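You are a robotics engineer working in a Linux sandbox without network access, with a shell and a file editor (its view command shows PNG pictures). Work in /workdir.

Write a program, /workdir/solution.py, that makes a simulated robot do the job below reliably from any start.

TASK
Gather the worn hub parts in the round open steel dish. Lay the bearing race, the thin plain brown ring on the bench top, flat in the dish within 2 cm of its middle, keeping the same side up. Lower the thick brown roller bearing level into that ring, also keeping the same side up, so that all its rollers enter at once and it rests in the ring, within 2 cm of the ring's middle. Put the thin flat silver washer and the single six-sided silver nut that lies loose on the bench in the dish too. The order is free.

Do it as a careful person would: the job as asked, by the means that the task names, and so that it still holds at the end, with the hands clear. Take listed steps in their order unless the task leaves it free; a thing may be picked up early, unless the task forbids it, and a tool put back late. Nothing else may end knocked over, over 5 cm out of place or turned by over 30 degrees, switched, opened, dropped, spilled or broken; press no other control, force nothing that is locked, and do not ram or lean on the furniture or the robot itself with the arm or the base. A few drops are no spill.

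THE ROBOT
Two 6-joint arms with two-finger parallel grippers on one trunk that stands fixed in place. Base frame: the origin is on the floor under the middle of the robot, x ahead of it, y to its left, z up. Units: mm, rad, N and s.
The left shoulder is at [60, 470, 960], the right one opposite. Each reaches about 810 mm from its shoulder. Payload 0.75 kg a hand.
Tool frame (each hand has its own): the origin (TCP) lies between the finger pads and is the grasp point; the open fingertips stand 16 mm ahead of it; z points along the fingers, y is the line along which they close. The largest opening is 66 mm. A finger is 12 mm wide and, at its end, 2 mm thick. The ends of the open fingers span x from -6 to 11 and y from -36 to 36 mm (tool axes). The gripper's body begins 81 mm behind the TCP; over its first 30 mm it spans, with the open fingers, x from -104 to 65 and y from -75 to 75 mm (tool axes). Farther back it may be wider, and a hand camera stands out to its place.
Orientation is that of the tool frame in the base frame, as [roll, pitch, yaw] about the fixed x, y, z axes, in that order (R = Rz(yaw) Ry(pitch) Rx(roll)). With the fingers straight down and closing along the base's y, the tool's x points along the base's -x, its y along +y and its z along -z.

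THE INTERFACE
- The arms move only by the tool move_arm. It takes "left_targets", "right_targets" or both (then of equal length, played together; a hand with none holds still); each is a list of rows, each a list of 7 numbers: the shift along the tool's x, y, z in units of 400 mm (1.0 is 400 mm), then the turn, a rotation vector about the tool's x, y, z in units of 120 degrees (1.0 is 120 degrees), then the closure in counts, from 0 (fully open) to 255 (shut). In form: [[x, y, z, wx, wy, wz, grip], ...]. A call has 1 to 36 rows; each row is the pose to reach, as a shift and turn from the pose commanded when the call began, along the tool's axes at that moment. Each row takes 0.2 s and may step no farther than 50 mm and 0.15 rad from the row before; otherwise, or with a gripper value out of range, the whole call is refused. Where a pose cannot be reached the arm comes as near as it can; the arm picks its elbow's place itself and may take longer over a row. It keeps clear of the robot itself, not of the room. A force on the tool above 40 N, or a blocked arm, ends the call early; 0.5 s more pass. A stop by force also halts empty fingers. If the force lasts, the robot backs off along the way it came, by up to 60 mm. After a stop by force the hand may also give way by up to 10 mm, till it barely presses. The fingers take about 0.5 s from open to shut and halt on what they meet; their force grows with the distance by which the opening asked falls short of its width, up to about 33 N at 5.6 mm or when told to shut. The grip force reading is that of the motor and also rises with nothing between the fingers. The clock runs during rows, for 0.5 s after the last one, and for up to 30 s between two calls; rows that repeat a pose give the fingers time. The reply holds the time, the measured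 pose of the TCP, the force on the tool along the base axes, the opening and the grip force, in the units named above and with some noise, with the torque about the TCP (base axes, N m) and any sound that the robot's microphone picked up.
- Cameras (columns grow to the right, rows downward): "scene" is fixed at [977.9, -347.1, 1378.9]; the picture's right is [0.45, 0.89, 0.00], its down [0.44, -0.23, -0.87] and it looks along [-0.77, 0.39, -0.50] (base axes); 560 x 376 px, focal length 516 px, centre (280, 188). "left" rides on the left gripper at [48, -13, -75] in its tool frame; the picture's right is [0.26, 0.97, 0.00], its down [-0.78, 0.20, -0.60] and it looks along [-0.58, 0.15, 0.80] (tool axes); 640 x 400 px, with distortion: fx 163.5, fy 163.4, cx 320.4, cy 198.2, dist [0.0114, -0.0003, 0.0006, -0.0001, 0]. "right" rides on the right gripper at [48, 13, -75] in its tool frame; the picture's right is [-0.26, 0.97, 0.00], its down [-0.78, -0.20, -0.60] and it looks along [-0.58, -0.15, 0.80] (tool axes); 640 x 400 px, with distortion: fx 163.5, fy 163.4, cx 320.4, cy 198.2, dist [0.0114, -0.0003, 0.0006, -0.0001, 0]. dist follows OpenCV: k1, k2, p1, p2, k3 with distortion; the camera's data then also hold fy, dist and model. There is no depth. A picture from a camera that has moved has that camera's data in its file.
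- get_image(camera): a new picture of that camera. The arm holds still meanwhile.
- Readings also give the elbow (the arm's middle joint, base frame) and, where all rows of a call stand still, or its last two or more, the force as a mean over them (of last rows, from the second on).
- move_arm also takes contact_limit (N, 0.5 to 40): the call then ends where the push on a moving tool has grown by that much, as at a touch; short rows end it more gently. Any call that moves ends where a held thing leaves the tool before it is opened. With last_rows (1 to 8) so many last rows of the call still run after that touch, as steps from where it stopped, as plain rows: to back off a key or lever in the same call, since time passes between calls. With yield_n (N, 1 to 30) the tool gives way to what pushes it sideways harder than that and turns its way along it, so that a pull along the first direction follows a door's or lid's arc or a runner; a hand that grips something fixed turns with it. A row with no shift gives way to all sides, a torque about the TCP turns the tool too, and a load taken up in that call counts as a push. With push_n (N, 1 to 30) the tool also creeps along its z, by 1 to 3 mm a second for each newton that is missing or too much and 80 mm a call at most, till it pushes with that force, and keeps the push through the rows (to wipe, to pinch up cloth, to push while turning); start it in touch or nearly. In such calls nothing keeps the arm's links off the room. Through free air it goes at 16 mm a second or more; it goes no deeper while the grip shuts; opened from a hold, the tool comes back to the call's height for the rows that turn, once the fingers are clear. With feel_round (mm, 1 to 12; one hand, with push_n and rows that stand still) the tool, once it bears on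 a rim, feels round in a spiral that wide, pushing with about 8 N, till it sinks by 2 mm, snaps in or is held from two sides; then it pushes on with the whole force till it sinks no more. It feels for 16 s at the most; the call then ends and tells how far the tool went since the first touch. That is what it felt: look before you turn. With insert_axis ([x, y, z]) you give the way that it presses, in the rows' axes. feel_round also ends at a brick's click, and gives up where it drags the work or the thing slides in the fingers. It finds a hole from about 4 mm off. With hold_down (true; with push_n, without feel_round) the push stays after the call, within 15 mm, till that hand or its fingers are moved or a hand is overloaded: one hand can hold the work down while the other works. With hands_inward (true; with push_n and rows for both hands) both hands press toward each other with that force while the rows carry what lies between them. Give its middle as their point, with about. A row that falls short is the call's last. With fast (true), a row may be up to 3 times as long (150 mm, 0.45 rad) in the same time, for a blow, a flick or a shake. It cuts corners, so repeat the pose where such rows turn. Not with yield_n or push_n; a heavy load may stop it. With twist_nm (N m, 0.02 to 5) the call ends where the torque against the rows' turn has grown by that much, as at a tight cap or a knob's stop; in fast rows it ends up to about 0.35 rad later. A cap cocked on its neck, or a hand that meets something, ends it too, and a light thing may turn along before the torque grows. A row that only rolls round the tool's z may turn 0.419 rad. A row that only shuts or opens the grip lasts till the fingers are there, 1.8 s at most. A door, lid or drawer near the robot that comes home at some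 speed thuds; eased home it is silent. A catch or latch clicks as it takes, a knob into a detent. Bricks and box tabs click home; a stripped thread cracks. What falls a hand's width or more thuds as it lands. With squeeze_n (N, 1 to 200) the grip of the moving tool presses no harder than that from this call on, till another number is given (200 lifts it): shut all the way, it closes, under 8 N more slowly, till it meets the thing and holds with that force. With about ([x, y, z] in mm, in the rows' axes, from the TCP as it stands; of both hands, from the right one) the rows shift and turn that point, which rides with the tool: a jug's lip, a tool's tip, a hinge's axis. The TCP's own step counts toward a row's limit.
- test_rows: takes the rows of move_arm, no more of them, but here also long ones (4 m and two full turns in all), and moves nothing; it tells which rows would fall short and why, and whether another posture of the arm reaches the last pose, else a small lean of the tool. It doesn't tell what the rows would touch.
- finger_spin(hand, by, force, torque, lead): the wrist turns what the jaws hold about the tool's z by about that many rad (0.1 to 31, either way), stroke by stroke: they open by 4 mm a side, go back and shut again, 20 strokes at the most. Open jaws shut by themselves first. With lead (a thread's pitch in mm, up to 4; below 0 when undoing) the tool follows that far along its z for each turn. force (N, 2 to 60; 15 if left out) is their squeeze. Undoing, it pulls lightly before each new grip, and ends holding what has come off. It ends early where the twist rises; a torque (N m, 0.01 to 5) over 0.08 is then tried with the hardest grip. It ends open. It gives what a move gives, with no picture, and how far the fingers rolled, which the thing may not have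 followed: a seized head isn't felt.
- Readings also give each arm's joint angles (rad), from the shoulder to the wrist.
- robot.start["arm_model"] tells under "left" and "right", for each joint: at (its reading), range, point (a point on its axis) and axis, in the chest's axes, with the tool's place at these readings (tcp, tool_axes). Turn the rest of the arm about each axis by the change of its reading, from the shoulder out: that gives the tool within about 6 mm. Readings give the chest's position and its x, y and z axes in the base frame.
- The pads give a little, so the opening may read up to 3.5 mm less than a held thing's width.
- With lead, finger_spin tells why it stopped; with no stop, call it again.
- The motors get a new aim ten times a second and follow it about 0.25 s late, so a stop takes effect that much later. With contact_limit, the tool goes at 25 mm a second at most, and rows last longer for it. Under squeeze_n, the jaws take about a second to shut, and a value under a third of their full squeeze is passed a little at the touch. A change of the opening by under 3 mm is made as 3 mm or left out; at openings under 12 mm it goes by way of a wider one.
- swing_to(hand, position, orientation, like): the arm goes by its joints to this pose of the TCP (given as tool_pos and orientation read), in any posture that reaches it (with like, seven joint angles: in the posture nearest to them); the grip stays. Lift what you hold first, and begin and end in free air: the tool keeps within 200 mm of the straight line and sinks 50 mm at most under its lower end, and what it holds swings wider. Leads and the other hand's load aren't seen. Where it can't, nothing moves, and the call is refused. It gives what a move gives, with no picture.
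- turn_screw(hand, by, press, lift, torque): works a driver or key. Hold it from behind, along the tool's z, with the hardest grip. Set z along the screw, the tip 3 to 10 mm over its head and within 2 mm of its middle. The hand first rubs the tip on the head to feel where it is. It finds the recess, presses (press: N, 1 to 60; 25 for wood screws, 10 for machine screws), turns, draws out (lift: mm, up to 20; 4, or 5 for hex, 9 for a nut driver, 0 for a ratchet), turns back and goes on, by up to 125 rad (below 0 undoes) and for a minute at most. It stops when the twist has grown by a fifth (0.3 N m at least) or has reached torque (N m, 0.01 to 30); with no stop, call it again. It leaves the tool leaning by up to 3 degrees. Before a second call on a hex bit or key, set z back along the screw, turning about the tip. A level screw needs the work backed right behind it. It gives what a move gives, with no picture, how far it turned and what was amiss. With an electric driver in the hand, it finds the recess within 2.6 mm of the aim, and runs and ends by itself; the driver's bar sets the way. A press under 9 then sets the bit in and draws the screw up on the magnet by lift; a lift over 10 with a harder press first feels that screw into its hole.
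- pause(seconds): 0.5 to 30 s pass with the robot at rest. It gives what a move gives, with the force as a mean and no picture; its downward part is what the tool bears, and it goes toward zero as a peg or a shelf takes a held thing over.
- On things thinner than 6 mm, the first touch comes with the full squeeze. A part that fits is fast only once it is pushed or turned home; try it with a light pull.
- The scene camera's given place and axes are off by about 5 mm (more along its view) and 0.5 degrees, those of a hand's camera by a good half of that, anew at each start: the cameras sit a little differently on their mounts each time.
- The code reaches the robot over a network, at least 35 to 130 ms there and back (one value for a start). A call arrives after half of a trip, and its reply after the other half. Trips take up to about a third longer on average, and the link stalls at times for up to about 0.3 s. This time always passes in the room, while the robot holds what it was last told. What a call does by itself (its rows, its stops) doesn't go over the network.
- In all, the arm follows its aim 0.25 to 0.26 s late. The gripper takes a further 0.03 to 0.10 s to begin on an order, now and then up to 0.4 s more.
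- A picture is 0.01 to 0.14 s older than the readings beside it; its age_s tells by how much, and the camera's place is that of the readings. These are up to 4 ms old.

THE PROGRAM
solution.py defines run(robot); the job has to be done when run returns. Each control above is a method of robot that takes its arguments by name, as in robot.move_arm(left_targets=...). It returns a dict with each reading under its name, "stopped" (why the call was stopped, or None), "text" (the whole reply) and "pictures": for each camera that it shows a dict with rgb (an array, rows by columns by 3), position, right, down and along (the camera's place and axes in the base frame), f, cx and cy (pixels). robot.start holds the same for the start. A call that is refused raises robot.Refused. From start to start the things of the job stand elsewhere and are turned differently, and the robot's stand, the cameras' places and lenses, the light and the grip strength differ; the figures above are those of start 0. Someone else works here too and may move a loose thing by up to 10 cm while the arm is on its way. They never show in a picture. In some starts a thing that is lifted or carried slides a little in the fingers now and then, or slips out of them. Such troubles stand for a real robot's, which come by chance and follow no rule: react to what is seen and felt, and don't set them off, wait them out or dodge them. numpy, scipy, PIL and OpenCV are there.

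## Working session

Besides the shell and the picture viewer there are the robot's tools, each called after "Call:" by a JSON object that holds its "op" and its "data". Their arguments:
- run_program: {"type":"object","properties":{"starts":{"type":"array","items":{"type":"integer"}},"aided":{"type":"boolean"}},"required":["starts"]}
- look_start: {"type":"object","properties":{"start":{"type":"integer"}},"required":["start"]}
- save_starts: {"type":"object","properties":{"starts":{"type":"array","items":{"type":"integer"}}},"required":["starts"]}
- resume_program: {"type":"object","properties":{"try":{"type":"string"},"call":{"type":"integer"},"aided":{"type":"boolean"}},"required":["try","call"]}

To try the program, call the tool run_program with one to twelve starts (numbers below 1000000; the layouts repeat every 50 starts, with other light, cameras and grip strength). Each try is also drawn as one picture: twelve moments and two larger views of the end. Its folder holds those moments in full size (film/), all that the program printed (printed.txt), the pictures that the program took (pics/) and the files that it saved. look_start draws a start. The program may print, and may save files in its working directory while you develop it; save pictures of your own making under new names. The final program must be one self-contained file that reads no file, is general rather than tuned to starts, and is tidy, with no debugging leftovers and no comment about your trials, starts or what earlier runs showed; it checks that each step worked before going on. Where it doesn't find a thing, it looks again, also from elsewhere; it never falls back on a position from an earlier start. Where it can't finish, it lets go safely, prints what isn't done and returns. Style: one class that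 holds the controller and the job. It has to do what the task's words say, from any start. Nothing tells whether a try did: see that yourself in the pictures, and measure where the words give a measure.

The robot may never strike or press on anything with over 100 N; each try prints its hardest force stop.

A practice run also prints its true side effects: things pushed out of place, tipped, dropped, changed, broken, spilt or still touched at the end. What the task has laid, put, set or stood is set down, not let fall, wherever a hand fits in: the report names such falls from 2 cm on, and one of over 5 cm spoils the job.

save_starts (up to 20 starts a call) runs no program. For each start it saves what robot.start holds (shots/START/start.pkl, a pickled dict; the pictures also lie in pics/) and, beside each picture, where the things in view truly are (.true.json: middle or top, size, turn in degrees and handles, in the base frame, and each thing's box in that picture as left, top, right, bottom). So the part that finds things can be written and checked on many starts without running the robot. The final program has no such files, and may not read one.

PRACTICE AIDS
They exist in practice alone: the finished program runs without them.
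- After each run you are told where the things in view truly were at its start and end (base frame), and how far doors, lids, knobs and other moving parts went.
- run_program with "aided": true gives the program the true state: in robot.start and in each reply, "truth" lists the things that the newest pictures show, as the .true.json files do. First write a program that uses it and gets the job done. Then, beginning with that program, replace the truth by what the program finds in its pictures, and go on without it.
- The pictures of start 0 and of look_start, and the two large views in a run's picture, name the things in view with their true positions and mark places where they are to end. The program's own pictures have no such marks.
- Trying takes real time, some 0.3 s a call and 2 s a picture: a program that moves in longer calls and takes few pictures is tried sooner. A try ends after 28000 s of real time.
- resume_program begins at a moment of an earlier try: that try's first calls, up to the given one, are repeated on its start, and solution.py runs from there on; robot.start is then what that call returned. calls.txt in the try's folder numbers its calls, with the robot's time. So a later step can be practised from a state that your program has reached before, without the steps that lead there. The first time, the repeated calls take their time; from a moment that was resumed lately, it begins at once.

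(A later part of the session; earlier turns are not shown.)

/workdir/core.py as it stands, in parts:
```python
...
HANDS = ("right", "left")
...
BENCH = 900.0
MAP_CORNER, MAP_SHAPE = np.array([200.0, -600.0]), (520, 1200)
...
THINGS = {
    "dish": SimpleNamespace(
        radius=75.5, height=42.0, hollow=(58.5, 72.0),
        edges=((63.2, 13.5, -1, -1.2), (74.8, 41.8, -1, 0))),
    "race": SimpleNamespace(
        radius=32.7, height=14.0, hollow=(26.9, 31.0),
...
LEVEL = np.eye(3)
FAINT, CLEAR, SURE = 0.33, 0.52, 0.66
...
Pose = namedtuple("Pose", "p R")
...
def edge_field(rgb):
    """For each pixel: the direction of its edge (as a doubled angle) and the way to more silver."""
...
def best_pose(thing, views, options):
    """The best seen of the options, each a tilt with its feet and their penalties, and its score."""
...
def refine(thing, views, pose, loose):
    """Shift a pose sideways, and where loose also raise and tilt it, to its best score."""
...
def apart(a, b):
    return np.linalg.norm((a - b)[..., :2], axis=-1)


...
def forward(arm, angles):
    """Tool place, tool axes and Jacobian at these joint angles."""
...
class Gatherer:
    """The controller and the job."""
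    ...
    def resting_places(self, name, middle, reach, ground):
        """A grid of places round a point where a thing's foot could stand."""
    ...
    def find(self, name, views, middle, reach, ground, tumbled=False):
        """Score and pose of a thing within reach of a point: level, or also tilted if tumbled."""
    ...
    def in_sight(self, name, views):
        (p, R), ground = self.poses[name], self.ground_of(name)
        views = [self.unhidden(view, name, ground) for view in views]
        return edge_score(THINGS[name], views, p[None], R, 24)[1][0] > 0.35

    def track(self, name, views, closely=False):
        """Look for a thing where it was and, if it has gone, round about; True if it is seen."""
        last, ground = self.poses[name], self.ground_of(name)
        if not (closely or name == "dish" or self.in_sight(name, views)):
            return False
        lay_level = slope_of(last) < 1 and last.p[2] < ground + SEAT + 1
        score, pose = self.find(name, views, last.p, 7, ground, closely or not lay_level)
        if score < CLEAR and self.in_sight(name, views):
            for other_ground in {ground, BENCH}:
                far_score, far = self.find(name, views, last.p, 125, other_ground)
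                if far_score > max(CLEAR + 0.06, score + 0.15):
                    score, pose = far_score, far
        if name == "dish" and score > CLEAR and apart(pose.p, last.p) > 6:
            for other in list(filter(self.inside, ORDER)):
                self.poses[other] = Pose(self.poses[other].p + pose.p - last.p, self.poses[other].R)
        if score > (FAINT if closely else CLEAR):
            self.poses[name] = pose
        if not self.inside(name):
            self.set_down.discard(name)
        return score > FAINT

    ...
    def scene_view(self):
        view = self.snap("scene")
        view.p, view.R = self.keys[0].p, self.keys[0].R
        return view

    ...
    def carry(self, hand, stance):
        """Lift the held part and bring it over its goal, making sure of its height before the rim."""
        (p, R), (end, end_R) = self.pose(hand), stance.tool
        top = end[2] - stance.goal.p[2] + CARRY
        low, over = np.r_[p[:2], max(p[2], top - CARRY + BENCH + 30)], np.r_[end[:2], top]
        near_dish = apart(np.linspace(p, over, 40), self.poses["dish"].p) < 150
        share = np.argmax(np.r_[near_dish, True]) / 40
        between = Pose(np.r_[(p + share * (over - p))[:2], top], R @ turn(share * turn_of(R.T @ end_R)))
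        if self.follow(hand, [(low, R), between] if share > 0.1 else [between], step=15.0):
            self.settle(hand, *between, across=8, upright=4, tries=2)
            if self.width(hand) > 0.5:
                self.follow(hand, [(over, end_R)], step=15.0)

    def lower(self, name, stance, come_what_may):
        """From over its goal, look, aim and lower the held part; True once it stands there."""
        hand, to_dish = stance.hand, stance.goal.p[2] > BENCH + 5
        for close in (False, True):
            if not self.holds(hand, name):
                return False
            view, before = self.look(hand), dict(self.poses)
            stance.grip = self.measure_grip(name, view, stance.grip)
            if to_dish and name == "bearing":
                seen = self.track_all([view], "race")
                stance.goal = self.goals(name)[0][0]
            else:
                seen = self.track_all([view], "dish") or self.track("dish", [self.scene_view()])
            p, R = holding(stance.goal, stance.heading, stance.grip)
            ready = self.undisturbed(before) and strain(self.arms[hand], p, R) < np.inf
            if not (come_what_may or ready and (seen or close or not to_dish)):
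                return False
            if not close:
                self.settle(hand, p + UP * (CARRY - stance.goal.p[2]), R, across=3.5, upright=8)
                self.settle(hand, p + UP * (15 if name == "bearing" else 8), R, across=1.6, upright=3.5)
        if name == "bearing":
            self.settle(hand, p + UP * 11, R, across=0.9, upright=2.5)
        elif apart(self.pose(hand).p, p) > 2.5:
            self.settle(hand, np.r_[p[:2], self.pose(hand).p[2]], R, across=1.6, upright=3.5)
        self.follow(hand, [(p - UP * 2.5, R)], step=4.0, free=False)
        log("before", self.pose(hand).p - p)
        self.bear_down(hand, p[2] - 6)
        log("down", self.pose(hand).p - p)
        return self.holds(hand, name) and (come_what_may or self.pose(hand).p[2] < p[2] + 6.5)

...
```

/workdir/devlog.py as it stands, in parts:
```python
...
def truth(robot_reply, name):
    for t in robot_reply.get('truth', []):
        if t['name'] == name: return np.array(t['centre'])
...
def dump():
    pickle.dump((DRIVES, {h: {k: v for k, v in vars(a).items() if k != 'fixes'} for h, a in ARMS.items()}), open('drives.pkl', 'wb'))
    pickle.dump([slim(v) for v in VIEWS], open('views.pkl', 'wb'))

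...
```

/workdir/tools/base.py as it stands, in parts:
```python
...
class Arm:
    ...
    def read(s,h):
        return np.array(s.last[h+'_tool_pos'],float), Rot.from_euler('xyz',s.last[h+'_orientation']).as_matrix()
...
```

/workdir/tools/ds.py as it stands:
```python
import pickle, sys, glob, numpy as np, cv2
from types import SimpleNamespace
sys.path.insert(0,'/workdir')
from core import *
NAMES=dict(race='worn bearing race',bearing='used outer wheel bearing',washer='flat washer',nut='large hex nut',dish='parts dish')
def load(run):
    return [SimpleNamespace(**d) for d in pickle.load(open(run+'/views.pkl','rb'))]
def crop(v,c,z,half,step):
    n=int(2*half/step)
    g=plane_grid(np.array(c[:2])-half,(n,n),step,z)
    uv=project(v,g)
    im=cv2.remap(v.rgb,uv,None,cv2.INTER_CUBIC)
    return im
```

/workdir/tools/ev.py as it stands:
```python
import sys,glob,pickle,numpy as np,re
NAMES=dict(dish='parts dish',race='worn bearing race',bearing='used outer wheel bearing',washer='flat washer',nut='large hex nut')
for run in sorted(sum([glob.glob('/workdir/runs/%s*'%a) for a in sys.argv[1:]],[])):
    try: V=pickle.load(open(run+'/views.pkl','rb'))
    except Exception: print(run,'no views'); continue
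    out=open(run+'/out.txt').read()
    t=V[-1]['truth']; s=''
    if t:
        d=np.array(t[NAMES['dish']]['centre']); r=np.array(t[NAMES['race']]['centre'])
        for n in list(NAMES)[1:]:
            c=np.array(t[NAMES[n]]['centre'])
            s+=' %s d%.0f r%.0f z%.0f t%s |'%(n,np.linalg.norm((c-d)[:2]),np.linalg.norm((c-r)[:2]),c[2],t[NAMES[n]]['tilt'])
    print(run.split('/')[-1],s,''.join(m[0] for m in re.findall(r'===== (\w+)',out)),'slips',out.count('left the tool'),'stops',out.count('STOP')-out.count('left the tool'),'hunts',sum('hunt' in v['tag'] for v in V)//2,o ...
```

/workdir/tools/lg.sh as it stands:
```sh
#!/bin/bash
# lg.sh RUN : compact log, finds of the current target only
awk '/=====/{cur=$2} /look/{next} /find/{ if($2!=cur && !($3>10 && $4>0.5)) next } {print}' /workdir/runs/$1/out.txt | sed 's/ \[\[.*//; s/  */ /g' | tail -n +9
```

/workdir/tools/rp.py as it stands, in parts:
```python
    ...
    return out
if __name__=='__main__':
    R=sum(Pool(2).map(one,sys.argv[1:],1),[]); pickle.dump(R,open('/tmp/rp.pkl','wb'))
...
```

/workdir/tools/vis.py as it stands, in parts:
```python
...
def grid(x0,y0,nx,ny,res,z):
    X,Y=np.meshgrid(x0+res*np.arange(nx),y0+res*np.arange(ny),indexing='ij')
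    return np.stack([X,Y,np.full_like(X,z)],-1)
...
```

```bash
cd /workdir && python3 tools/ev.py 020 021; python3 - <<'E'
import glob,pickle,numpy as np
for r in sorted(glob.glob('/workdir/runs/02[01]_*')):
    V=pickle.load(open(r+'/views.pkl','rb'))
    last=None
    for v in V:
        t=v.get('truth',{}).get('parts dish')
        if not t: continue
        c=np.array(t['centre'])
        if last is not None and np.linalg.norm(c-last)>1.5: print(r.split('/')[-1],v['call'],v['tag'],last,c,round(np.linalg.norm(c-last)))
        last=c
E
tools/lg.sh 021_start0 | cut -c1-150 | grep -v " nu " | sed -n 5,140p
```

```text
020_start50  race d6 r0 z921 t0 | bearing d6 r0 z926 t1 | washer d47 r51 z915 t0 | nut d50 r50 z919 t0 | wnrbb slips 1 stops 0 hunts 1 All parts are in the dish.
021_start0  race d7 r0 z921 t0 | bearing d7 r0 z926 t1 | washer d49 r49 z915 t0 | nut d42 r48 z919 t0 | wwnrb slips 0 stops 0 hunts 0 All parts are in the dish.
021_start27  race d15 r0 z921 t0 | bearing d15 r0 z926 t1 | washer d43 r58 z915 t0 | nut d42 r53 z919 t0 | wnrb slips 0 stops 0 hunts 0 All parts are in the dish.
021_start54  race d10 r0 z921 t0 | bearing d9 r1 z927 t3 | washer d48 r51 z915 t0 | nut d46 r48 z919 t0 | wnrb slips 0 stops 0 hunts 0 All parts are in the dish.
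021_start61  race d9 r0 z921 t0 | bearing d9 r1 z926 t1 | washer d45 r53 z915 t0 | nut d49 r47 z919 t0 | wnrrbb slips 1 stops 0 hunts 1 All parts are in the dish.
021_start62  race d10 r0 z921 t0 | bearing d10 r0 z926 t1 | washer d45 r55 z915 t0 | nut d45 r49 z919 t0 | wnrb slips 0 stops 0 hunts 0 All parts are in the dish.
021_start66  race d6 r0 z921 t0 | bearing d6 r0 z926 t3 | washer d46 r51 z915 t0 | nut d49 r48 z919 t0 | wwwnrbb slips 1 stops 0 hunts 2 All parts are in the dish.
021_start75  race d7 r0 z921 t0 | bearing d7 r0 z926 t2 | washer d48 r55 z915 t0 | nut d44 r48 z919 t0 | wnrb slips 0 stops 0 hunts 0 All parts are in the dish.
021_start0 19 pick washer [530.  -3. 921.] [579.  63. 921.] 82
021_start54 42 confirm washer [583.  12. 921.] [580.  15. 921.] 4
 find nut [225. 450.] 1.26 [369.6 -99.1 900. ] 0.00
 ===== washer 1 False
 plan washer 12.20 ('right', array([13., 45.]), '0.5 9.1')
 16 t35 r to [ 375.7 0.3 1019.5] err [ 0.7 1.7 -3.4] [-0.3 0.5 0.2] el 0.77 F [-17 -24 -10] w 66.0 0.0
 find washer 7 1.19 [384.6 13.6 900. ] 0.00
 18 t38 r to [386.9 17. 944.9] err [ 0.1 0.4 -1.7] [-0.1 0.2 0.3] el 0.89 F [5 6 8] w 66.0 0.0
 find washer 7 1.23 [384.6 13.5 900. ] 0.00
 21 t42 r to [386.9 16.9 920.9] err [-1.2 -0.6 -2.6] [-0.3 0.2 -0.1] el 0.96 F [14 21 2] w 40.0 0.0
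 24 t45 r to [386.9 16.9 912.9] err [1. 0.7 4.4] [ 0.4 -0.2 -0.1] el 0.97 F [10 15 16] w 40.0 0.1
 closed 24.50 32.70 [0.7 1. 0.4]
 26 t48 r to [387.6 17.9 977.6] err [ 0.9 -0.2 -3.6] [-0.3 0.1 -0.2] el 0.78 F [-14 -18 -6] w 24.0 33.4
 27 t52 r to [569.6 8. 977.6] err [-0.7 -1.5 -3.6] [-0.3 0.5 -0.1] el 0.67 F [-21 -23 -4] w 23.8 32.5
 find dish 125 0.57 [579.9 62.7 900. ] 0.00
 30 t54 r to [569.2 6.6 977.6] err [0.8 0.4 0.2] [ 0.3 -0.3 -0.1] el 0.66 F [-23 -25 -6] w 24.0 33.1
 31 t54 r to [569.6 8. 977.6] err [1.6 2.6 3.3] [ 0.7 -0.4 0.1] el 0.64 F [ 0 -1 2] w 23.8 33.1
 find dish 125 0.57 [579.8 62.4 900. ] 0.00
 34 t56 r to [570.8 10.7 977.6] err [-0. -0.5 -1. ] [-0.1 0.1 -0.1] el 0.66 F [9 8 7] w 23.8 33.7
 35 t58 r to [569.6 8. 977.6] err [-1.1 1.4 -5. ] [-0.2 0.5 0.3] el 0.66 F [23 24 3] w 23.8 33.0
 find dish 125 0.57 [580. 62.5 900. ] 0.00
 38 t60 r to [568.6 9.2 977.6] err [0.3 0.6 0.2] [ 0. 0. -0.1] el 0.63 F [-23 -27 -6] w 23.8 33.4
 39 t61 r to [569.6 8. 977.6] err [1.1 0.2 1.1] [-0.1 0.2 0.1] el 0.63 F [-1 -1 -2] w 23.8 33.2
 find dish 125 0.55 [579.9 62.5 900. ] 0.00
 42 t63 r to [570.9 8.5 977.6] err [-0.3 -0.5 -4.8] [-0.3 0.1 0.1] el 0.65 F [23 26 5] w 23.8 33.0
 44 t67 r to [380.5 12.4 977.6] err [-1.7 1.8 -7.6] [-0.3 0.4 0.4] el 1.37 F [ 9 20 -2] w 23.8 32.6
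 find dish 125 0.69 [579.9 62.5 900. ] 0.00
 47 t70 r to [380.5 12.4 977.6] err [-0.8 -2.3 -3.8] [-0.6 0.3 -0.3] el 1.37 F [ 1 5 -6] w 23.8 32.8
 48 t70 r to [380.5 12.4 977.6] err [-0.2 -0.2 1. ] [ 0.2 -0.1 0.2] el 1.37 F [ 3 10 -4] w 23.8 33.2
 51 t73 r to [380.5 12.4 924.6] err [0.8 0.8 1.3] [0.1 0.1 0.2] el 1.44 F [1 4 6] w 23.8 32.9
 54 t76 r to [380.5 12.4 914.1] err [1.4 0. 3.8] [ 0.4 -0.1 -0. ] el 1.46 F [2 4 8] w 24.0 33.1
 before [1.4 0. 1.3]
 55 t77 r to [381.8 12.4 914.9] err [0.2 0.6 3.1] [ 0. -0.4 0.4] el 1.46 F [ 2 7 10] w 24.0 33.3
 down [1.6 0.6 1.3]
 57 t81 r to [ 340.4 1.6 1009.8] err [ 1.6 -0.8 -0. ] [ 0.3 -0. 0.1] el 1.45 F [ 8 19 0] w 30.9 0.0
 find washer 7 1.02 [387.9 14.8 900. ] 0.00
 ===== washer 2 False
 plan washer 10.20 ('left', array([13., 45.]), '0.3 7.2')
 60 t88 r to [ 330. -400. 1100.] err [-2.9 1. -1.3] [-0.6 -0.6 -0.1] el 1.78 F [ -9 -1 -10] w 66.0 0.1
 61 t92 l to [ 382.4 22.5 1019.5] err [-5.4 2.1 -6.2] [ 0.6 0.6 -0.4] el 0.97 F [-15 22 -10] w 66.0 0.0
 find washer 7 1.22 [387.9 14.8 900. ] 0.00
 63 t95 l to [390.3 11.5 944.9] err [ 4.7 2.6 -2.9] [-0.3 -0.1 0.4] el 1.09 F [ 3 -6 6] w 66.0 0.1
 find washer 7 1.26 [387.9 15. 900. ] 0.00
 68 t101 l to [390.3 11.6 920.9] err [ 1.9 0. -2.1] [-0.1 0.2 0.3] el 1.13 F [ 3 -5 7] w 40.0 0.0
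 70 t103 l to [390.3 11.6 912.9] err [-0.1 -1. 4.3] [-0.1 -0.4 -0.1] el 1.14 F [ 11 -14 7] w 40.0 0.0
 closed 24.00 33.20 [-0.4 -1.3 0.3]
 72 t107 l to [440.9 17.5 977.6] err [ 0.3 1.3 -5.5] [ 0.4 0.1 -0.1] el 1.01 F [-17 20 -4] w 24.0 32.9
 74 t111 l to [616.2 42.3 977.6] err [ 2. 3.5 -0.6] [0.2 0.3 0.2] el 0.78 F [-24 18 -4] w 24.0 33.2
 76 t113 l to [616.2 42.3 938.6] err [-1. 1.9 -2. ] [0.2 0.3 0.2] el 0.91 F [ 6 -4 6] w 24.0 33.0
 79 t116 l to [616.2 42.3 928.1] err [-0.3 -0.3 3. ] [ 0.1 -0.4 -0.4] el 0.92 F [-23 18 2] w 24.0 32.9
 before [-0.3 -0.3 0.5]
 80 t117 l to [615.9 42. 928.1] err [ 0.5 -0.5 2.8] [-0.2 -0.2 -0. ] el 0.92 F [-1 0 10] w 24.0 32.7
 down [ 0.2 -0.8 0.3]
 82 t122 l to [ 582.8 67.3 1023.5] err [ 1. -2.3 -6.4] [ 0.5 -0. -0.3] el 1.05 F [ 24 -17 2] w 30.9 0.0
 find washer 7 0.58 [621. 37.9 914. ] 0.00
 ===== nut 1 False
 plan nut 11.53 ('left', array([39., 39.]), '1.3 10.2')
 85 t128 l to [ 363.5 -58.2 1007.6] err [-2. 0.5 -0.9] [ 0.4 0.1 -0.2] el 1.20 F [-14 19 -6] w 66.0 0.0
 find nut 7 1.12 [369.6 -99. 900. ] 0.00
 87 t130 l to [369.1 -95.5 947.6] err [-2. -0.9 -3.4] [0.2 0.3 0.1] el 1.11 F [-13 21 -1] w 66.0 0.1
 find nut 7 1.10 [369.6 -99. 900. ] 0.00
 90 t134 l to [369.1 -95.5 919.6] err [-1.4 -0.8 -1.6] [ 0.2 0.3 -0.1] el 1.15 F [ 2 -2 7] w 37.9 0.0
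 closed 18.00 33.10 [ 0. -0.3 -1.8]
 92 t138 l to [468.2 -35. 980.6] err [ 0.2 -0.6 -1.3] [ 0. -0. -0.1] el 0.99 F [-20 20 -5] w 18.0 32.8
 93 t141 l to [567.4 25.8 980.6] err [0.9 0.3 0.4] [ 0.2 -0. -0.1] el 0.76 F [-28 20 -7] w 17.9 33.4
 95 t143 l to [567.4 25.8 941.6] err [-0.5 0.7 -0.7] [ 0.1 -0.1 -0.2] el 0.89 F [ 7 -4 6] w 17.9 33.2
 97 t145 l to [567.4 25.8 931.1] err [0.6 0.4 3. ] [ 0.1 -0.5 -0.1] el 0.90 F [ 4 -3 7] w 17.9 33.3
 before [0.6 0.4 0.5]
 98 t146 l to [568. 26.1 931.1] err [ 0.8 -0.6 2.8] [-0.3 -0.1 -0. ] el 0.90 F [ 4 -2 8] w 17.9 33.0
 down [ 1.4 -0.3 0.3]
 100 t150 l to [ 550.4 58.6 1030.3] err [ 1.4 -1.2 -2.6] [ 0. -0.4 -0.1] el 0.93 F [ 25 -19 4] w 26.9 0.1
 find nut 7 0.98 [571.8 22.4 914. ] 0.00
 ===== race 1 False
 plan race 5.34 ('left', array([33., 33.]), '1.7 3.6')
 103 t156 l to [ 286.6 99.9 1011.3] err [ 2.1 -1.7 4.2] [-0.5 0.4 0.1] el 1.87 F [ 8 -16 2] w 66.0 0.1
 find race 7 0.86 [332.5 105.7 900. ] 0.00
 105 t159 l to [313.8 82. 949.4] err [1.3 0.5 2.9] [-0.3 0. 0.4] el 1.90 F [ 1 -2 7] w 66.0 0.0
 find race 7 0.87 [332.6 105.6 900. ] 0.00
 108 t163 l to [314. 81.9 921.4] err [-1.8 0.4 1.8] [-0.3 0.1 -0.1] el 1.96 F [ 1 -2 7] w 23.6 0.1
 closed 5.10 33.00 [ 0.9 -0.1 1.5]
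 114 t171 l to [428. 71.1 982.4] err [-1.9 0. -3.3] [0.2 0.5 0.1] el 1.57 F [-13 14 -5] w 4.1 32.9
 115 t173 l to [553. 59.2 982.4] err [-2.9 -0.1 -3.1] [ 0.6 0. -0.1] el 0.93 F [-24 17 -7] w 4.1 32.5
 grip race 0.53 [-8.2 -3.8 -2.7] [-4.5 4.4 -0. ]
 117 t175 l to [558.1 54.8 983.3] err [-0.4 -0.1 -6.1] [ 1.1 0.3 -0.1] el 1.00 F [ 26 -18 3] w 4.1 33.2
 118 t177 l to [558.1 54.8 944.3] err [ 0.7 1.6 -4.6] [ 0.4 -0.1 0.2] el 1.11 F [ 3 -3 5] w 4.1 33.0
 grip race 0.65 [ 1.7 2.2 -1.9] [0.7 0.3 0. ]
 122 t181 l to [555.5 55.4 936. ] err [-0.3 -1. 3.9] [-0.2 -0.2 0. ] el 1.13 F [-17 13 3] w 4.1 33.3
 before [-0.3 -1. 1.4]
 123 t182 l to [555.2 54.3 937. ] err [ 0.2 -0.4 2.9] [-0.1 -0. -0.2] el 1.13 F [-6 5 8] w 4.1 33.0
 down [-0.1 -1.5 1.3]
 125 t186 l to [ 533.2 83.1 1037.1] err [0.6 0.6 0.8] [-0.1 -0.4 0.6] el 1.14 F [ 21 -16 3] w 12.9 0.1
 find race 7 0.92 [581.3 71.4 914. ] 0.00
 ===== bearing 1 False
 plan bearing 2.53 ('left', array([39., 39.]), '1.5 1.0')
 128 t192 l to [ 320.8 -120.1 1007.6] err [-0.4 0.4 0.2] [0.3 0.4 0.1] el 1.01 F [-9 21 -5] w 66.0 0.1
 find bearing 7 0.79 [ 337.8 -157.1 900. ] 0.00
 130 t195 l to [ 336.3 -153.9 954.6] err [ 0.6 -0.5 0.7] [ 0.2 -0.1 -0.2] el 0.83 F [-12 29 -4] w 66.0 0.1
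 find bearing 7 0.84 [ 337.7 -157. 900. ] 0.00
 133 t198 l to [ 336.2 -153.7 926.6] err [ 1. -0.3 3.1] [-0.3 0.1 0.2] el 0.90 F [ 4 -6 6] w 66.0 0.0
 closed 55.40 33.00 [ 1.9 -0.9 3. ]
 139 t207 l to [464.3 -34.8 987.6] err [-0.6 1.7 -2.7] [ 0.4 0.1 -0.2] el 1.07 F [ 16 -22 -1] w 55.4 32.6
 140 t210 l to [578.5 73.5 987.6] err [-0.6 -2.3 0.4] [0.1 0.1 0.1] el 1.01 F [-19 15 -6] w 55.4 32.9
 grip bearing 0.85 [-1.7 0.2 -2.7] [ 0.5 -0.6 -0. ]
 142 t213 l to [580.1 72.1 961.8] err [2. 0.6 3.2] [-0.5 -0.3 0.1] el 1.06 F [ 4 -3 7] w 55.4 32.8
 grip bearing 0.87 [-0.5 -0.1 0.2] [-0.1 0.3 0. ]
 146 t217 l to [580.5 71.9 944.1] err [ 0.6 -1.2 3.6] [-0.3 -0.3 -0.1] el 1.09 F [ 3 -4 7] w 55.4 33.0
 before [ 0.6 -1.2 1.1]
 147 t218 l to [581.1 70.6 944.8] err [ 0.6 -0.2 2.8] [-0.2 -0.2 -0. ] el 1.10 F [ 6 -6 8] w 55.4 33.3
 down [ 1.2 -1.4 0.9]
 149 t222 l to [ 552. 94.4 1037.3] err [ 1.7 -0.9 2.9] [-0.4 -0.5 0.3] el 1.13 F [ 21 -15 3] w 65.5 0.1
 152 t226 l to [ 517.3 97.7 1040. ] err [-0.2 -0.6 0.4] [-0.2 0.1 0.1] el 0.83 F [-20 21 -11] w 65.5 0.0
 find bearing 7 0.82 [583.5 68.9 917.5] 0.00
 154 t231 l to [ 330. 400. 1100.] err [-0.4 -0.7 5. ] [-0.1 -1.2 0.4] el 1.78 F [12 -4 8] w 65.5 0.1
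All parts are in the dish.
```

```bash
cd /workdir && awk '/=====/{n++} n==1' runs/021_start0/out.txt | grep -E "look|find dish" | cut -c1-90 | head -30; cat /tmp/v.py; python3 /tmp/v.py 021_start0:19 021_start0:28 021_start0:29 021_start0:17
```

```text
   17 look r sup 1712 shift [-1.8  1.  -0.8] twist [-0.   0.5 -0.2] cpu 1.0
       find dish 7 0.48 [528.1  -2.3 900. ] 0.00
   19 look r sup 1098 shift [-2.1  0.7 -0.5] twist [-0.   0.5 -0.2] cpu 0.7
       find dish 7 0.05 [521.8  -0.7 900. ] 0.00
   28 look r sup 375 shift [-3.1  2.4 -0.2] twist [-0.2  0.5 -0.2] cpu 0.7
       find dish 7 0.21 [533.2   3.6 900. ] 0.00
       find dish 7 0.02 [528.6  -6.9 900. ] 0.00
       find dish 125 0.57 [579.9  62.7 900. ] 0.00
   32 look r sup 379 shift [-3.6  2.6 -0.2] twist [-0.2  0.5 -0.2] cpu 0.7
       find dish 7 0.14 [534.5   4.1 900. ] 0.00
       find dish 7 0.06 [527.   -8.5 900. ] 0.00
       find dish 125 0.57 [579.8  62.4 900. ] 0.00
   36 look r sup 357 shift [-3.6  2.3 -0.6] twist [-0.2  0.5 -0.2] cpu 0.7
       find dish 7 0.20 [531.9   4.4 900. ] 0.00
       find dish 7 0.05 [526.8  -6.6 900. ] 0.00
       find dish 125 0.57 [580.   62.5 900. ] 0.00
   40 look r sup 379 shift [-3.6  2.6 -0.4] twist [-0.2  0.5 -0.2] cpu 0.7
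       find dish 7 0.13 [534.3   3.8 900. ] 0.00
       find dish 7 0.05 [526.1 -10.8 900. ] 0.00
       find dish 125 0.55 [579.9  62.5 900. ] 0.00
   45 look r sup 1494 shift [-2.4  2.4 -0.5] twist [-0.   0.3 -0.2] cpu 0.8
       find dish 7 0.03 [536.4  -7.6 900. ] 0.00
       find dish 7 0.06 [524.1   4.8 900. ] 0.00
       find dish 125 0.69 [579.9  62.5 900. ] 0.00
   49 look r sup 1686 shift [-2.6  2.9  0.1] twist [-0.   0.3 -0.2] cpu 0.8
       find dish 7 0.07 [573.1  68.5 900. ] 0.00
       find dish 7 0.69 [579.8  62.6 900. ] 0.00
   52 look r sup 502 shift [-1.7  2.7  0.3] twist [ 0.   0.3 -0.2] cpu 0.4
       find dish 7 0.03 [571.9  56.2 900. ] 0.00
       find dish 7 0.69 [579.8  62.7 900. ] 0.00
import sys; sys.path.insert(0,'/workdir/tools')
from ds import *
ims=[]
for a in sys.argv[1:]:
    run,c=a.split(':'); V=load('/workdir/runs/'+run)
    v=[v for v in V if v.call==int(c)][0]
    im=v.rgb.copy(); im[v.mask==0]=im[v.mask==0]//2+np.array([0,0,60],np.uint8); ims.append(im)
cv2.imwrite('/tmp/o.png',np.concatenate([np.concatenate(ims[k:k+2],1) for k in range(0,len(ims),2)],0)[...,::-1])Traceback (most recent call last):
  File "/tmp/v.py", line 8, in <module>
    cv2.imwrite('/tmp/o.png',np.concatenate([np.concatenate(ims[k:k+2],1) for k in range(0,len(ims),2)],0)[...,::-1])
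                                             ~~~~~~~~~~~~~~^^^^^^^^^^^^^^
ValueError: all the input array dimensions except for the concatenation axis must match exactly, but along dimension 0, the array at index 0 has size 376 and the array at index 1 has size 400
```

View /tmp/o.png

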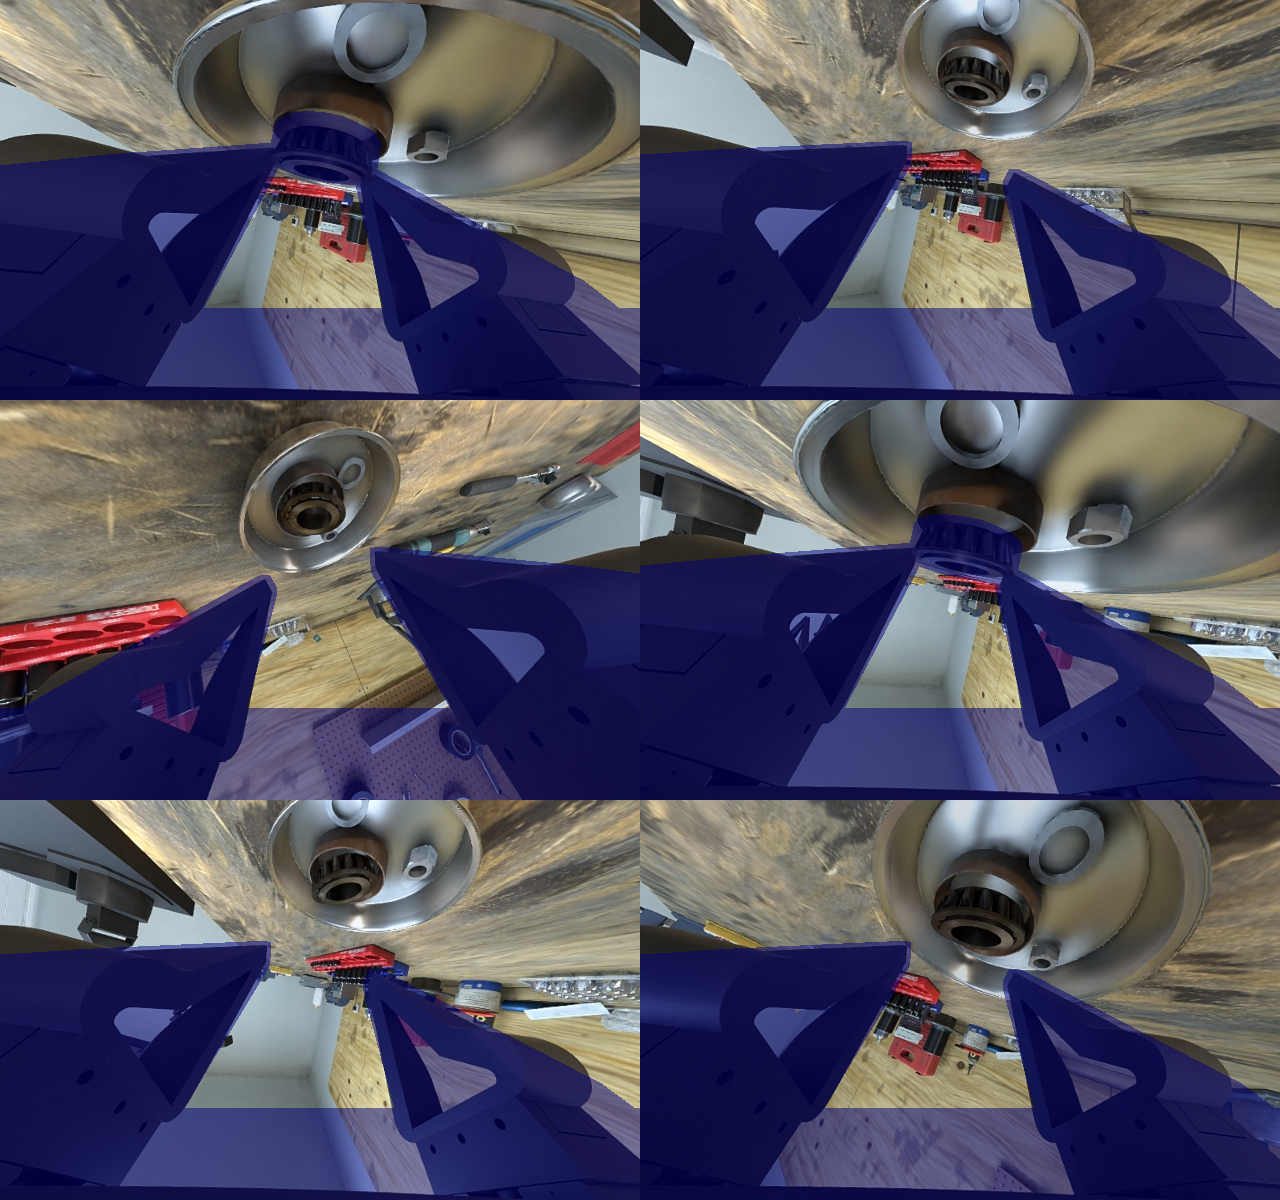

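```bash
cd /workdir && sed -i 's/; ims.append(im)/; ims.append(np.pad(im,((0,400-im.shape[0]),(0,640-im.shape[1]),(0,0))))/' /tmp/v.py && cp /tmp/v.py tools/v.py && python3 /tmp/v.py 021_start0:19 021_start0:28 021_start0:29 021_start0:45
```

```text
(no output)
```

View /tmp/o.png

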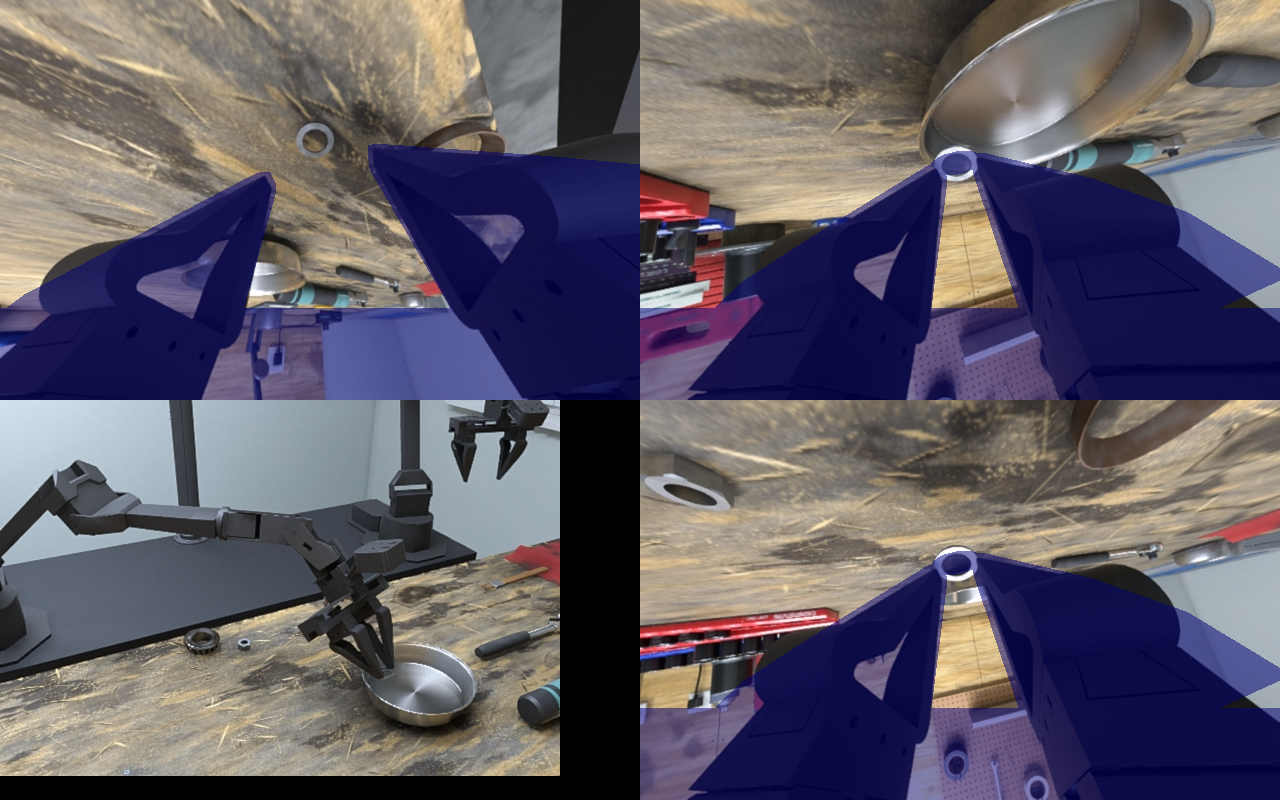

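```bash
cd /workdir/tools && cat ds.py; cat > d7.py <<'E'
from ds import *
import glob,time
from core import *
rows=[]
for run in sorted(glob.glob('/workdir/runs/02[01]_*')+glob.glob('/workdir/runs/018_*')):
    V=load(run); g=Gatherer.__new__(Gatherer); g.clutter=np.zeros(MAP_SHAPE,np.uint8)
    for v in V[7:]:
        if not hasattr(v,'field'): v.field=edge_field(v.rgb)
        g.poses={k:Pose(*x) for k,x in v.poses.items()}
        t=np.array(v.truth['parts dish']['centre']); t[2]=900
        t0=time.process_time()
        s,p=g.find('dish',[v],t+[30,-40,0],125,BENCH); dt=time.process_time()-t0
        # best false match
        feet=g.resting_places('dish',t+[30,-40,0],125,BENCH); feet=feet[apart(feet,t)>12]
        sf,pf=best_pose(THINGS['dish'],[v],[(LEVEL,feet,0.0)]); sf,pf=refine(THINGS['dish'],[v],pf,False)
        if apart(pf.p,t)<6: sf=0
        rows.append((v.camera=='scene',s,apart(p.p,t),sf,dt,run[-12:],v.call,v.tag))
import pickle; pickle.dump(rows,open('/tmp/d7.pkl','wb'))
for sc in (False,True):
    r=[x for x in rows if x[0]==sc]; ok=np.array([x[1] for x in r if x[2]<4]); fa=np.array([x[3] for x in r])
    print(sc,len(r),'true',len(ok),np.percentile(ok,[5,25,50,75]).round(2),'false',np.sort(fa)[-8:].round(2),'cpu',np.mean([x[4] for x in r]))
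    print(sorted([(round(x[1],2),round(x[2],1),x[5],x[6],x[7]) for x in r if x[2]>=4])[-5:])
E
python3 d7.py 2>&1 | grep -v "find dish" | tail
```

```text
import pickle, sys, glob, numpy as np, cv2
from types import SimpleNamespace
sys.path.insert(0,'/workdir')
from core import *
NAMES=dict(race='worn bearing race',bearing='used outer wheel bearing',washer='flat washer',nut='large hex nut',dish='parts dish')
def load(run):
    return [SimpleNamespace(**d) for d in pickle.load(open(run+'/views.pkl','rb'))]
def crop(v,c,z,half,step):
    n=int(2*half/step)
    g=plane_grid(np.array(c[:2])-half,(n,n),step,z)
    uv=project(v,g)
    im=cv2.remap(v.rgb,uv,None,cv2.INTER_CUBIC)
    return im
Traceback (most recent call last):
  File "/workdir/tools/d7.py", line 12, in <module>
    s,p=g.find('dish',[v],t+[30,-40,0],125,BENCH); dt=time.process_time()-t0
        ~~~~~~^^^^^^^^^^^^^^^^^^^^^^^^^^^^^^^^^^^
  File "/workdir/core.py", line 801, in find
    log("find", name, reach, score, pose.p, slope_of(pose))
    ^^^
NameError: name 'log' is not defined
```

```bash
cd /workdir/tools && sed -i 's/^from core import \*$/from core import *\nimport core; core.log=lambda *a:None/' ds.py && time python3 d7.py 2>&1 | tail
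```

```text
False 400 true 239 [0.31 0.48 0.67 0.81] false [0.39 0.4  0.41 0.42 0.43 0.44 0.44 0.5 ] cpu 0.03201428393999992
[(np.float64(0.94), np.float64(4.2), '/018_start55', 51, 'confirm washer'), (np.float64(0.95), np.float64(5.6), '/018_start59', 52, 'confirm nut'), (np.float64(0.96), np.float64(4.3), '/018_start59', 34, 'confirm washer'), (np.float64(0.96), np.float64(4.3), '/021_start62', 99, 'confirm bearing'), (np.float64(0.97), np.float64(4.3), '/021_start62', 77, 'confirm race')]
True 10 true 8 [0.55 0.56 0.57 0.69] false [0.21 0.24 0.24 0.24 0.24 0.25 0.25 0.25] cpu 0.03399346000000057
[(np.float64(0.09), np.float64(148.6), '/021_start27', 73, 'put race'), (np.float64(0.34), np.float64(5.3), '/021_start54', 82, 'put race')]
real	0m35.957s
user	0m35.779s
sys	0m0.311s
```

```bash
cd /workdir && python3 - <<'E'
s=open('core.py').read()
s=s.replace('''        if not (closely or name == "dish" or self.in_sight(name, views)):
            return False
''','''        due = name == "dish" or self.in_sight(name, views)
        if not (due or closely):
            return False
''')
s=s.replace('''        if score < CLEAR and self.in_sight(name, views):
''','''        if due and score < CLEAR:
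''')
s=s.replace('self.track("dish", [self.scene_view()])','self.track("dish", [view, self.scene_view()])')
s=s.replace('self.poses["dish"].p) < 150','self.poses["dish"].p) < 170')
open('core.py','w').write(s)
E
cd tools; python3 - <<'E'
from ds import *
import glob
for run in sorted(glob.glob('/workdir/runs/02[01]_*')+glob.glob('/workdir/runs/01[5-8]_*')):
    V=load(run); g=Gatherer.__new__(Gatherer); g.clutter=np.zeros(MAP_SHAPE,np.uint8)
    for a,b in zip(V[7:],V[8:]):
        if b.camera!='scene': continue
        for v in (a,b): v.field=edge_field(v.rgb)
        g.poses={k:Pose(*x) for k,x in a.poses.items()}
        t=np.array(a.truth['parts dish']['centre']); t[2]=900
        print(run[-12:],a.call,a.tag,[ '%.2f/%.0f'%(s,apart(p.p,t)) for s,p in [g.find('dish',vs,t,125,BENCH) for vs in ([a],[b],[a,b])]])
E
```

```text
/015_start21 46 put nut ['0.30/97', '0.63/4', '0.51/3']
s/016_start0 141 put washer ['0.22/20', '0.40/1', '0.41/1']
/016_start25 84 put bearing ['0.23/44', '0.34/3', '0.22/6']
/016_start25 87 put bearing ['0.25/66', '0.34/3', '0.20/44']
/016_start25 92 put bearing ['0.25/41', '0.33/3', '0.20/44']
s/016_start4 64 put race ['0.33/4', '0.28/5', '0.37/4']
s/016_start4 84 put bearing ['0.31/77', '0.25/5', '0.29/14']
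s/016_start4 87 put bearing ['0.14/111', '0.16/59', '0.21/139']
s/016_start4 94 put bearing ['0.24/87', '0.15/60', '0.28/14']
s/016_start4 98 put bearing ['0.23/52', '0.22/5', '0.19/137']
s/016_start4 101 put bearing ['0.15/153', '0.35/4', '0.37/5']
s/016_start4 105 put bearing ['0.25/123', '0.33/4', '0.38/4']
s/016_start4 155 put bearing ['0.24/20', '0.25/6', '0.24/5']
/018_start50 31 put washer ['0.42/3', '0.54/2', '0.56/1']
s/021_start0 28 put washer ['0.52/0', '0.57/1', '0.61/0']
s/021_start0 32 put washer ['0.56/0', '0.57/1', '0.64/0']
s/021_start0 36 put washer ['0.49/1', '0.57/1', '0.58/1']
s/021_start0 40 put washer ['0.52/1', '0.55/1', '0.59/1']
s/021_start0 45 put washer ['0.16/151', '0.69/1', '0.70/1']
s/021_start0 49 put washer ['0.18/152', '0.69/1', '0.71/1']
s/021_start0 52 put washer ['0.09/168', '0.69/1', '0.69/1']
/021_start27 72 put race ['0.36/89', '0.13/153', '0.26/4']
/021_start54 81 put race ['0.23/124', '0.35/5', '0.32/5']
```

```bash
cd /workdir/tools && cat > lagfit.py <<'E'
from ds import *
import glob
np.set_printoptions(precision=1,suppress=True,linewidth=200)
def ways(d):
    anchor=d['start']; way=np.zeros(6); turnpt=d['start'].copy()
    for a in d['path']:
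        mv=np.abs(a-anchor)>0.001; nw=np.where(mv,np.sign(a-anchor),way)
        turnpt=np.where((nw!=way),anchor,turnpt); way=nw; anchor=np.where(mv,a,anchor)
    return way,np.abs(d['path'][-1]-turnpt)
SEQ=[]
for run in sorted(sum([glob.glob('/workdir/runs/%s_*'%a) for a in (sys.argv[1:] or ['020','021'])],[])):
    D,A=pickle.load(open(run+'/drives.pkl','rb'))
    for hand in HANDS:
        arm=SimpleNamespace(**A[hand]); seq=[]; shift=np.zeros(6)
        for d in D:
            if d['hand']!=hand: continue
            way,run_len=ways(d)
            p=forward(arm,d['now'])[0]; J=forward(arm,d['now'])[2]
            reach=np.linalg.norm((p-arm.shoulder)[:2])
            seq.append(dict(d,way=way,run_len=run_len,obs=d['now']-d['played']+shift,shift=shift.copy(),reach=reach,J=J,p=p,run=run[-11:],arm=arm))
            if d['done']: shift=shift+(d['aim1']-d['played'])
        SEQ.append(seq)
if __name__=='__main__':
    import matplotlib; matplotlib.use('Agg'); import matplotlib.pyplot as plt
    S=[s for s in SEQ if len(s)>25]
    f,ax=plt.subplots(len(S),3,figsize=(16,1.7*len(S)))
    for r,seq in enumerate(S):
        for c,j in enumerate((1,2,3)):
            for k,d in enumerate(seq):
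                if not d['done']: ax[r,c].axvline(k,color='k'); continue
                if not d['free'] or abs(d['now'][j]-d['start'][j])<0.004: continue
                ax[r,c].plot(k,1000*(d['obs'][j]-(4.2e-5*d['reach'] if j==1 and d['way'][j]<0 else 0)),'^' if d['way'][j]>0 else 'v',color=('r' if d['way'][j]>0 else 'b'),mfc='none' if d['closure']==255 else None,ms=7 if d['run_len'][j]>0.03 else 3)
            ax[r,c].grid()
        ax[r,0].set_ylabel(seq[0]['run'][-7:]+seq[0]['hand'][0])
    plt.tight_layout(); plt.savefig('/tmp/o.png',dpi=80)
E
python3 lagfit.py
```

```text
Traceback (most recent call last):
  File "/workdir/tools/lagfit.py", line 24, in <module>
    import matplotlib; matplotlib.use('Agg'); import matplotlib.pyplot as plt
    ^^^^^^^^^^^^^^^^^
ModuleNotFoundError: No module named 'matplotlib'
```

View /tmp/o.png

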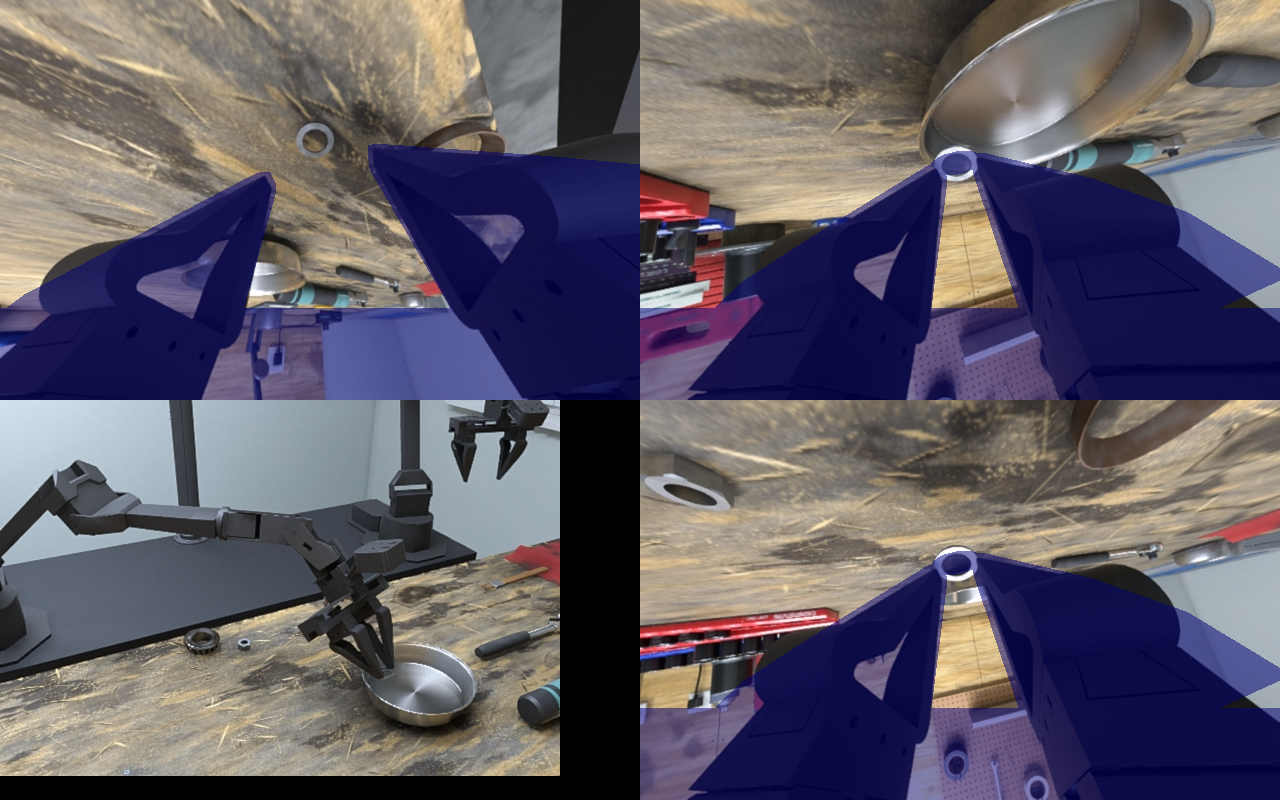

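```bash
cd /workdir/tools && sed -i '/^if __name__/,$d' lagfit.py && python3 - <<'E'
from lagfit import *
S=[s for s in SEQ if len(s)>25]
for seq in (S[0],S[3],S[6]):
    print(seq[0]['run'],seq[0]['hand'])
    for j in (1,2):
        print(' j',j,' '.join(('|' if not d['done'] else '' if (not d['free'] or abs(d['now'][j]-d['start'][j])<0.004) else '%s%s%d%s'%('U' if d['way'][j]>0 else 'D','' if d['run_len'][j]>0.03 else '.',1000*(d['obs'][j]),'*' if d['closure']==255 else '')) for d in seq))
# regression with per-sequence offset
for j in range(6):
    X=[];y=[];g=[]
    for k,seq in enumerate(SEQ):
        seg=0
        for d in seq:
            if not d['done']: seg+=1; continue
            if not d['free'] or abs(d['now'][j]-d['start'][j])<0.004 or d['way'][j]==0: continue
            s=-d['way'][j]; lever=-d['J'][2,j]/1000; heavy=(d['closure']==255)*{'race':1,'bearing':1}.get(d['part'],0)
            X.append([s,s*(d['reach']-500)/100,(d['reach']-500)/100,heavy*lever*(d['part']=='bearing'),heavy*lever*(d['part']=='race'),s*(d['run_len'][j]<0.03),(d['p'][2]-980)/100,lever]); y.append(1000*d['obs'][j]); g.append(k*10+seg)
    X=np.array(X);y=np.array(y);g=np.array(g); G=(g[:,None]==np.unique(g)).astype(float)
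    b=np.linalg.lstsq(np.c_[X,G],y,rcond=None)[0]; r=y-np.c_[X,G]@b
    Gs=(g[:,None]//10==np.unique(g//10))*X[:,:1]; b2=np.linalg.lstsq(np.c_[X[:,1:],G,Gs],y,rcond=None)[0]; r2=y-np.c_[X[:,1:],G,Gs]@b2
    print(j,len(y),'s,s*reach,reach,bear,race,short,z,lever',b[:8],'off %.1f+-%.1f'%(b[8:].mean(),b[8:].std()),'res %.2f'%r.std(),'own width %.2f'%r2.std(),b2[-Gs.shape[1]:].std().round(1))
E
```

```text
020_start50 left
 j 1 D47 U10  D30 U12 U16 U.16   D.53*  U16* U.25*      D58 U14 U14 U14 D60* U11* U.15*   D60 D45 U11 U10 U13* U10* D.24*     D61 U16 U16 U.22   | D66 D32 U26 U18  U.21   D68* D.69* U.23* U.25*     D67 U27 D36
 j 2 U-7 D16 U3 U-3 D20 U-6 U-4 D.13  D21* D.24* D22* U-3* D.11* U.11* D.22*   U3 D17 D16 U3 D14* D26* U3*   U3 U-6 U-2 U-2 D18* D33* D.5* U0* D.15*   U-3 D8 D16 U-4 D.16  | U-7 D.1 D4 D24 D.18 U7 D.17 D.10 U7*  D.16* U-5* U.4* D.11*   U-11 D3 U-15
021_start27 right
 j 1 U.10 U9  D34 U18 U11 D.16 U.17  D58*  U7* U.11* D.16*    U.7 D46 U11 U.14  D49* U10* U.12*   U.13 U.13 U15 U.10 D61* D59* D.60* U22*     D53 D30 U5 U0  U8* U13* U.17*      D52 D56 D27
 j 2 U1 D22 U5 U-5 D2 U2  U-7  D3* D.-3* D33* U11* D.19* D.15*   D31 U5 U0 U2 D.22 D16* D30* U8*   D16 U6 D15 U15 U-1* U-5* U-6* U-3* D.17* U.0*   U.0 U2 U1 U4 U.2 D19* D28* U1* D.19* U.6* D.10*   D19 U-7 U3
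021_start62 right
 j 1 U14 U19  D35 U15 U15 U.14  D55*  U22*     D50 D56 U11 U8 D51* U10* U.22*   D53 D53 U12 U11  U.14* U18* D.61*   D.20*    D53 D39 U8  U9  U15* U10* U.18* D.23*    D52 D56 D35
 j 2 D10 D5 U-3 U0 D18 U0 U1  D12* D.11* D4* U0* U.0*   D23 U-7 U6 U6 D11* D26* U-5*   D24 U2 U6 U5 U.6 D20* D14* U.10* U15* U.16* D.12* D.12*   D22 U3 U0 U.-1 U-1 U.2 D12* D27* U1* D.18* U.-2*   D28 U4 U-3
0 289 s,s*reach,reach,bear,race,short,z,lever [ 3.6 -1.  -0.8  0.   0.  -1.1 -0.1 -0. ] off -0.1+-3.8 res 3.33 own width 3.28 1.0
1 334 s,s*reach,reach,bear,race,short,z,lever [ 18.3   2.8  10.8   2.9   5.8  -0.9   0.5 -60.5] off 59.6+-3.7 res 4.19 own width 3.94 1.7
2 441 s,s*reach,reach,bear,race,short,z,lever [ 7.9  0.4  1.1  3.4 -3.  -2.5 -0.6 15.3] off 2.6+-3.1 res 7.07 own width 6.94 2.1
3 337 s,s*reach,reach,bear,race,short,z,lever [ 3.  -0.2  0.5 24.2 67.2 -1.9 -1.4 48.3] off 0.3+-7.9 res 4.10 own width 4.04 0.7
4 442 s,s*reach,reach,bear,race,short,z,lever [ 4.7 -0.4 -1.  15.3 26.4 -1.8  0.8 15.8] off 0.4+-2.7 res 5.30 own width 5.21 1.8
5 357 s,s*reach,reach,bear,race,short,z,lever [     3.8     -0.      -0.8  -5938.3 -26864.      -2.5      0.7 -47929.2] off -1.2+-4.8 res 4.85 own width 4.78 0.9
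```

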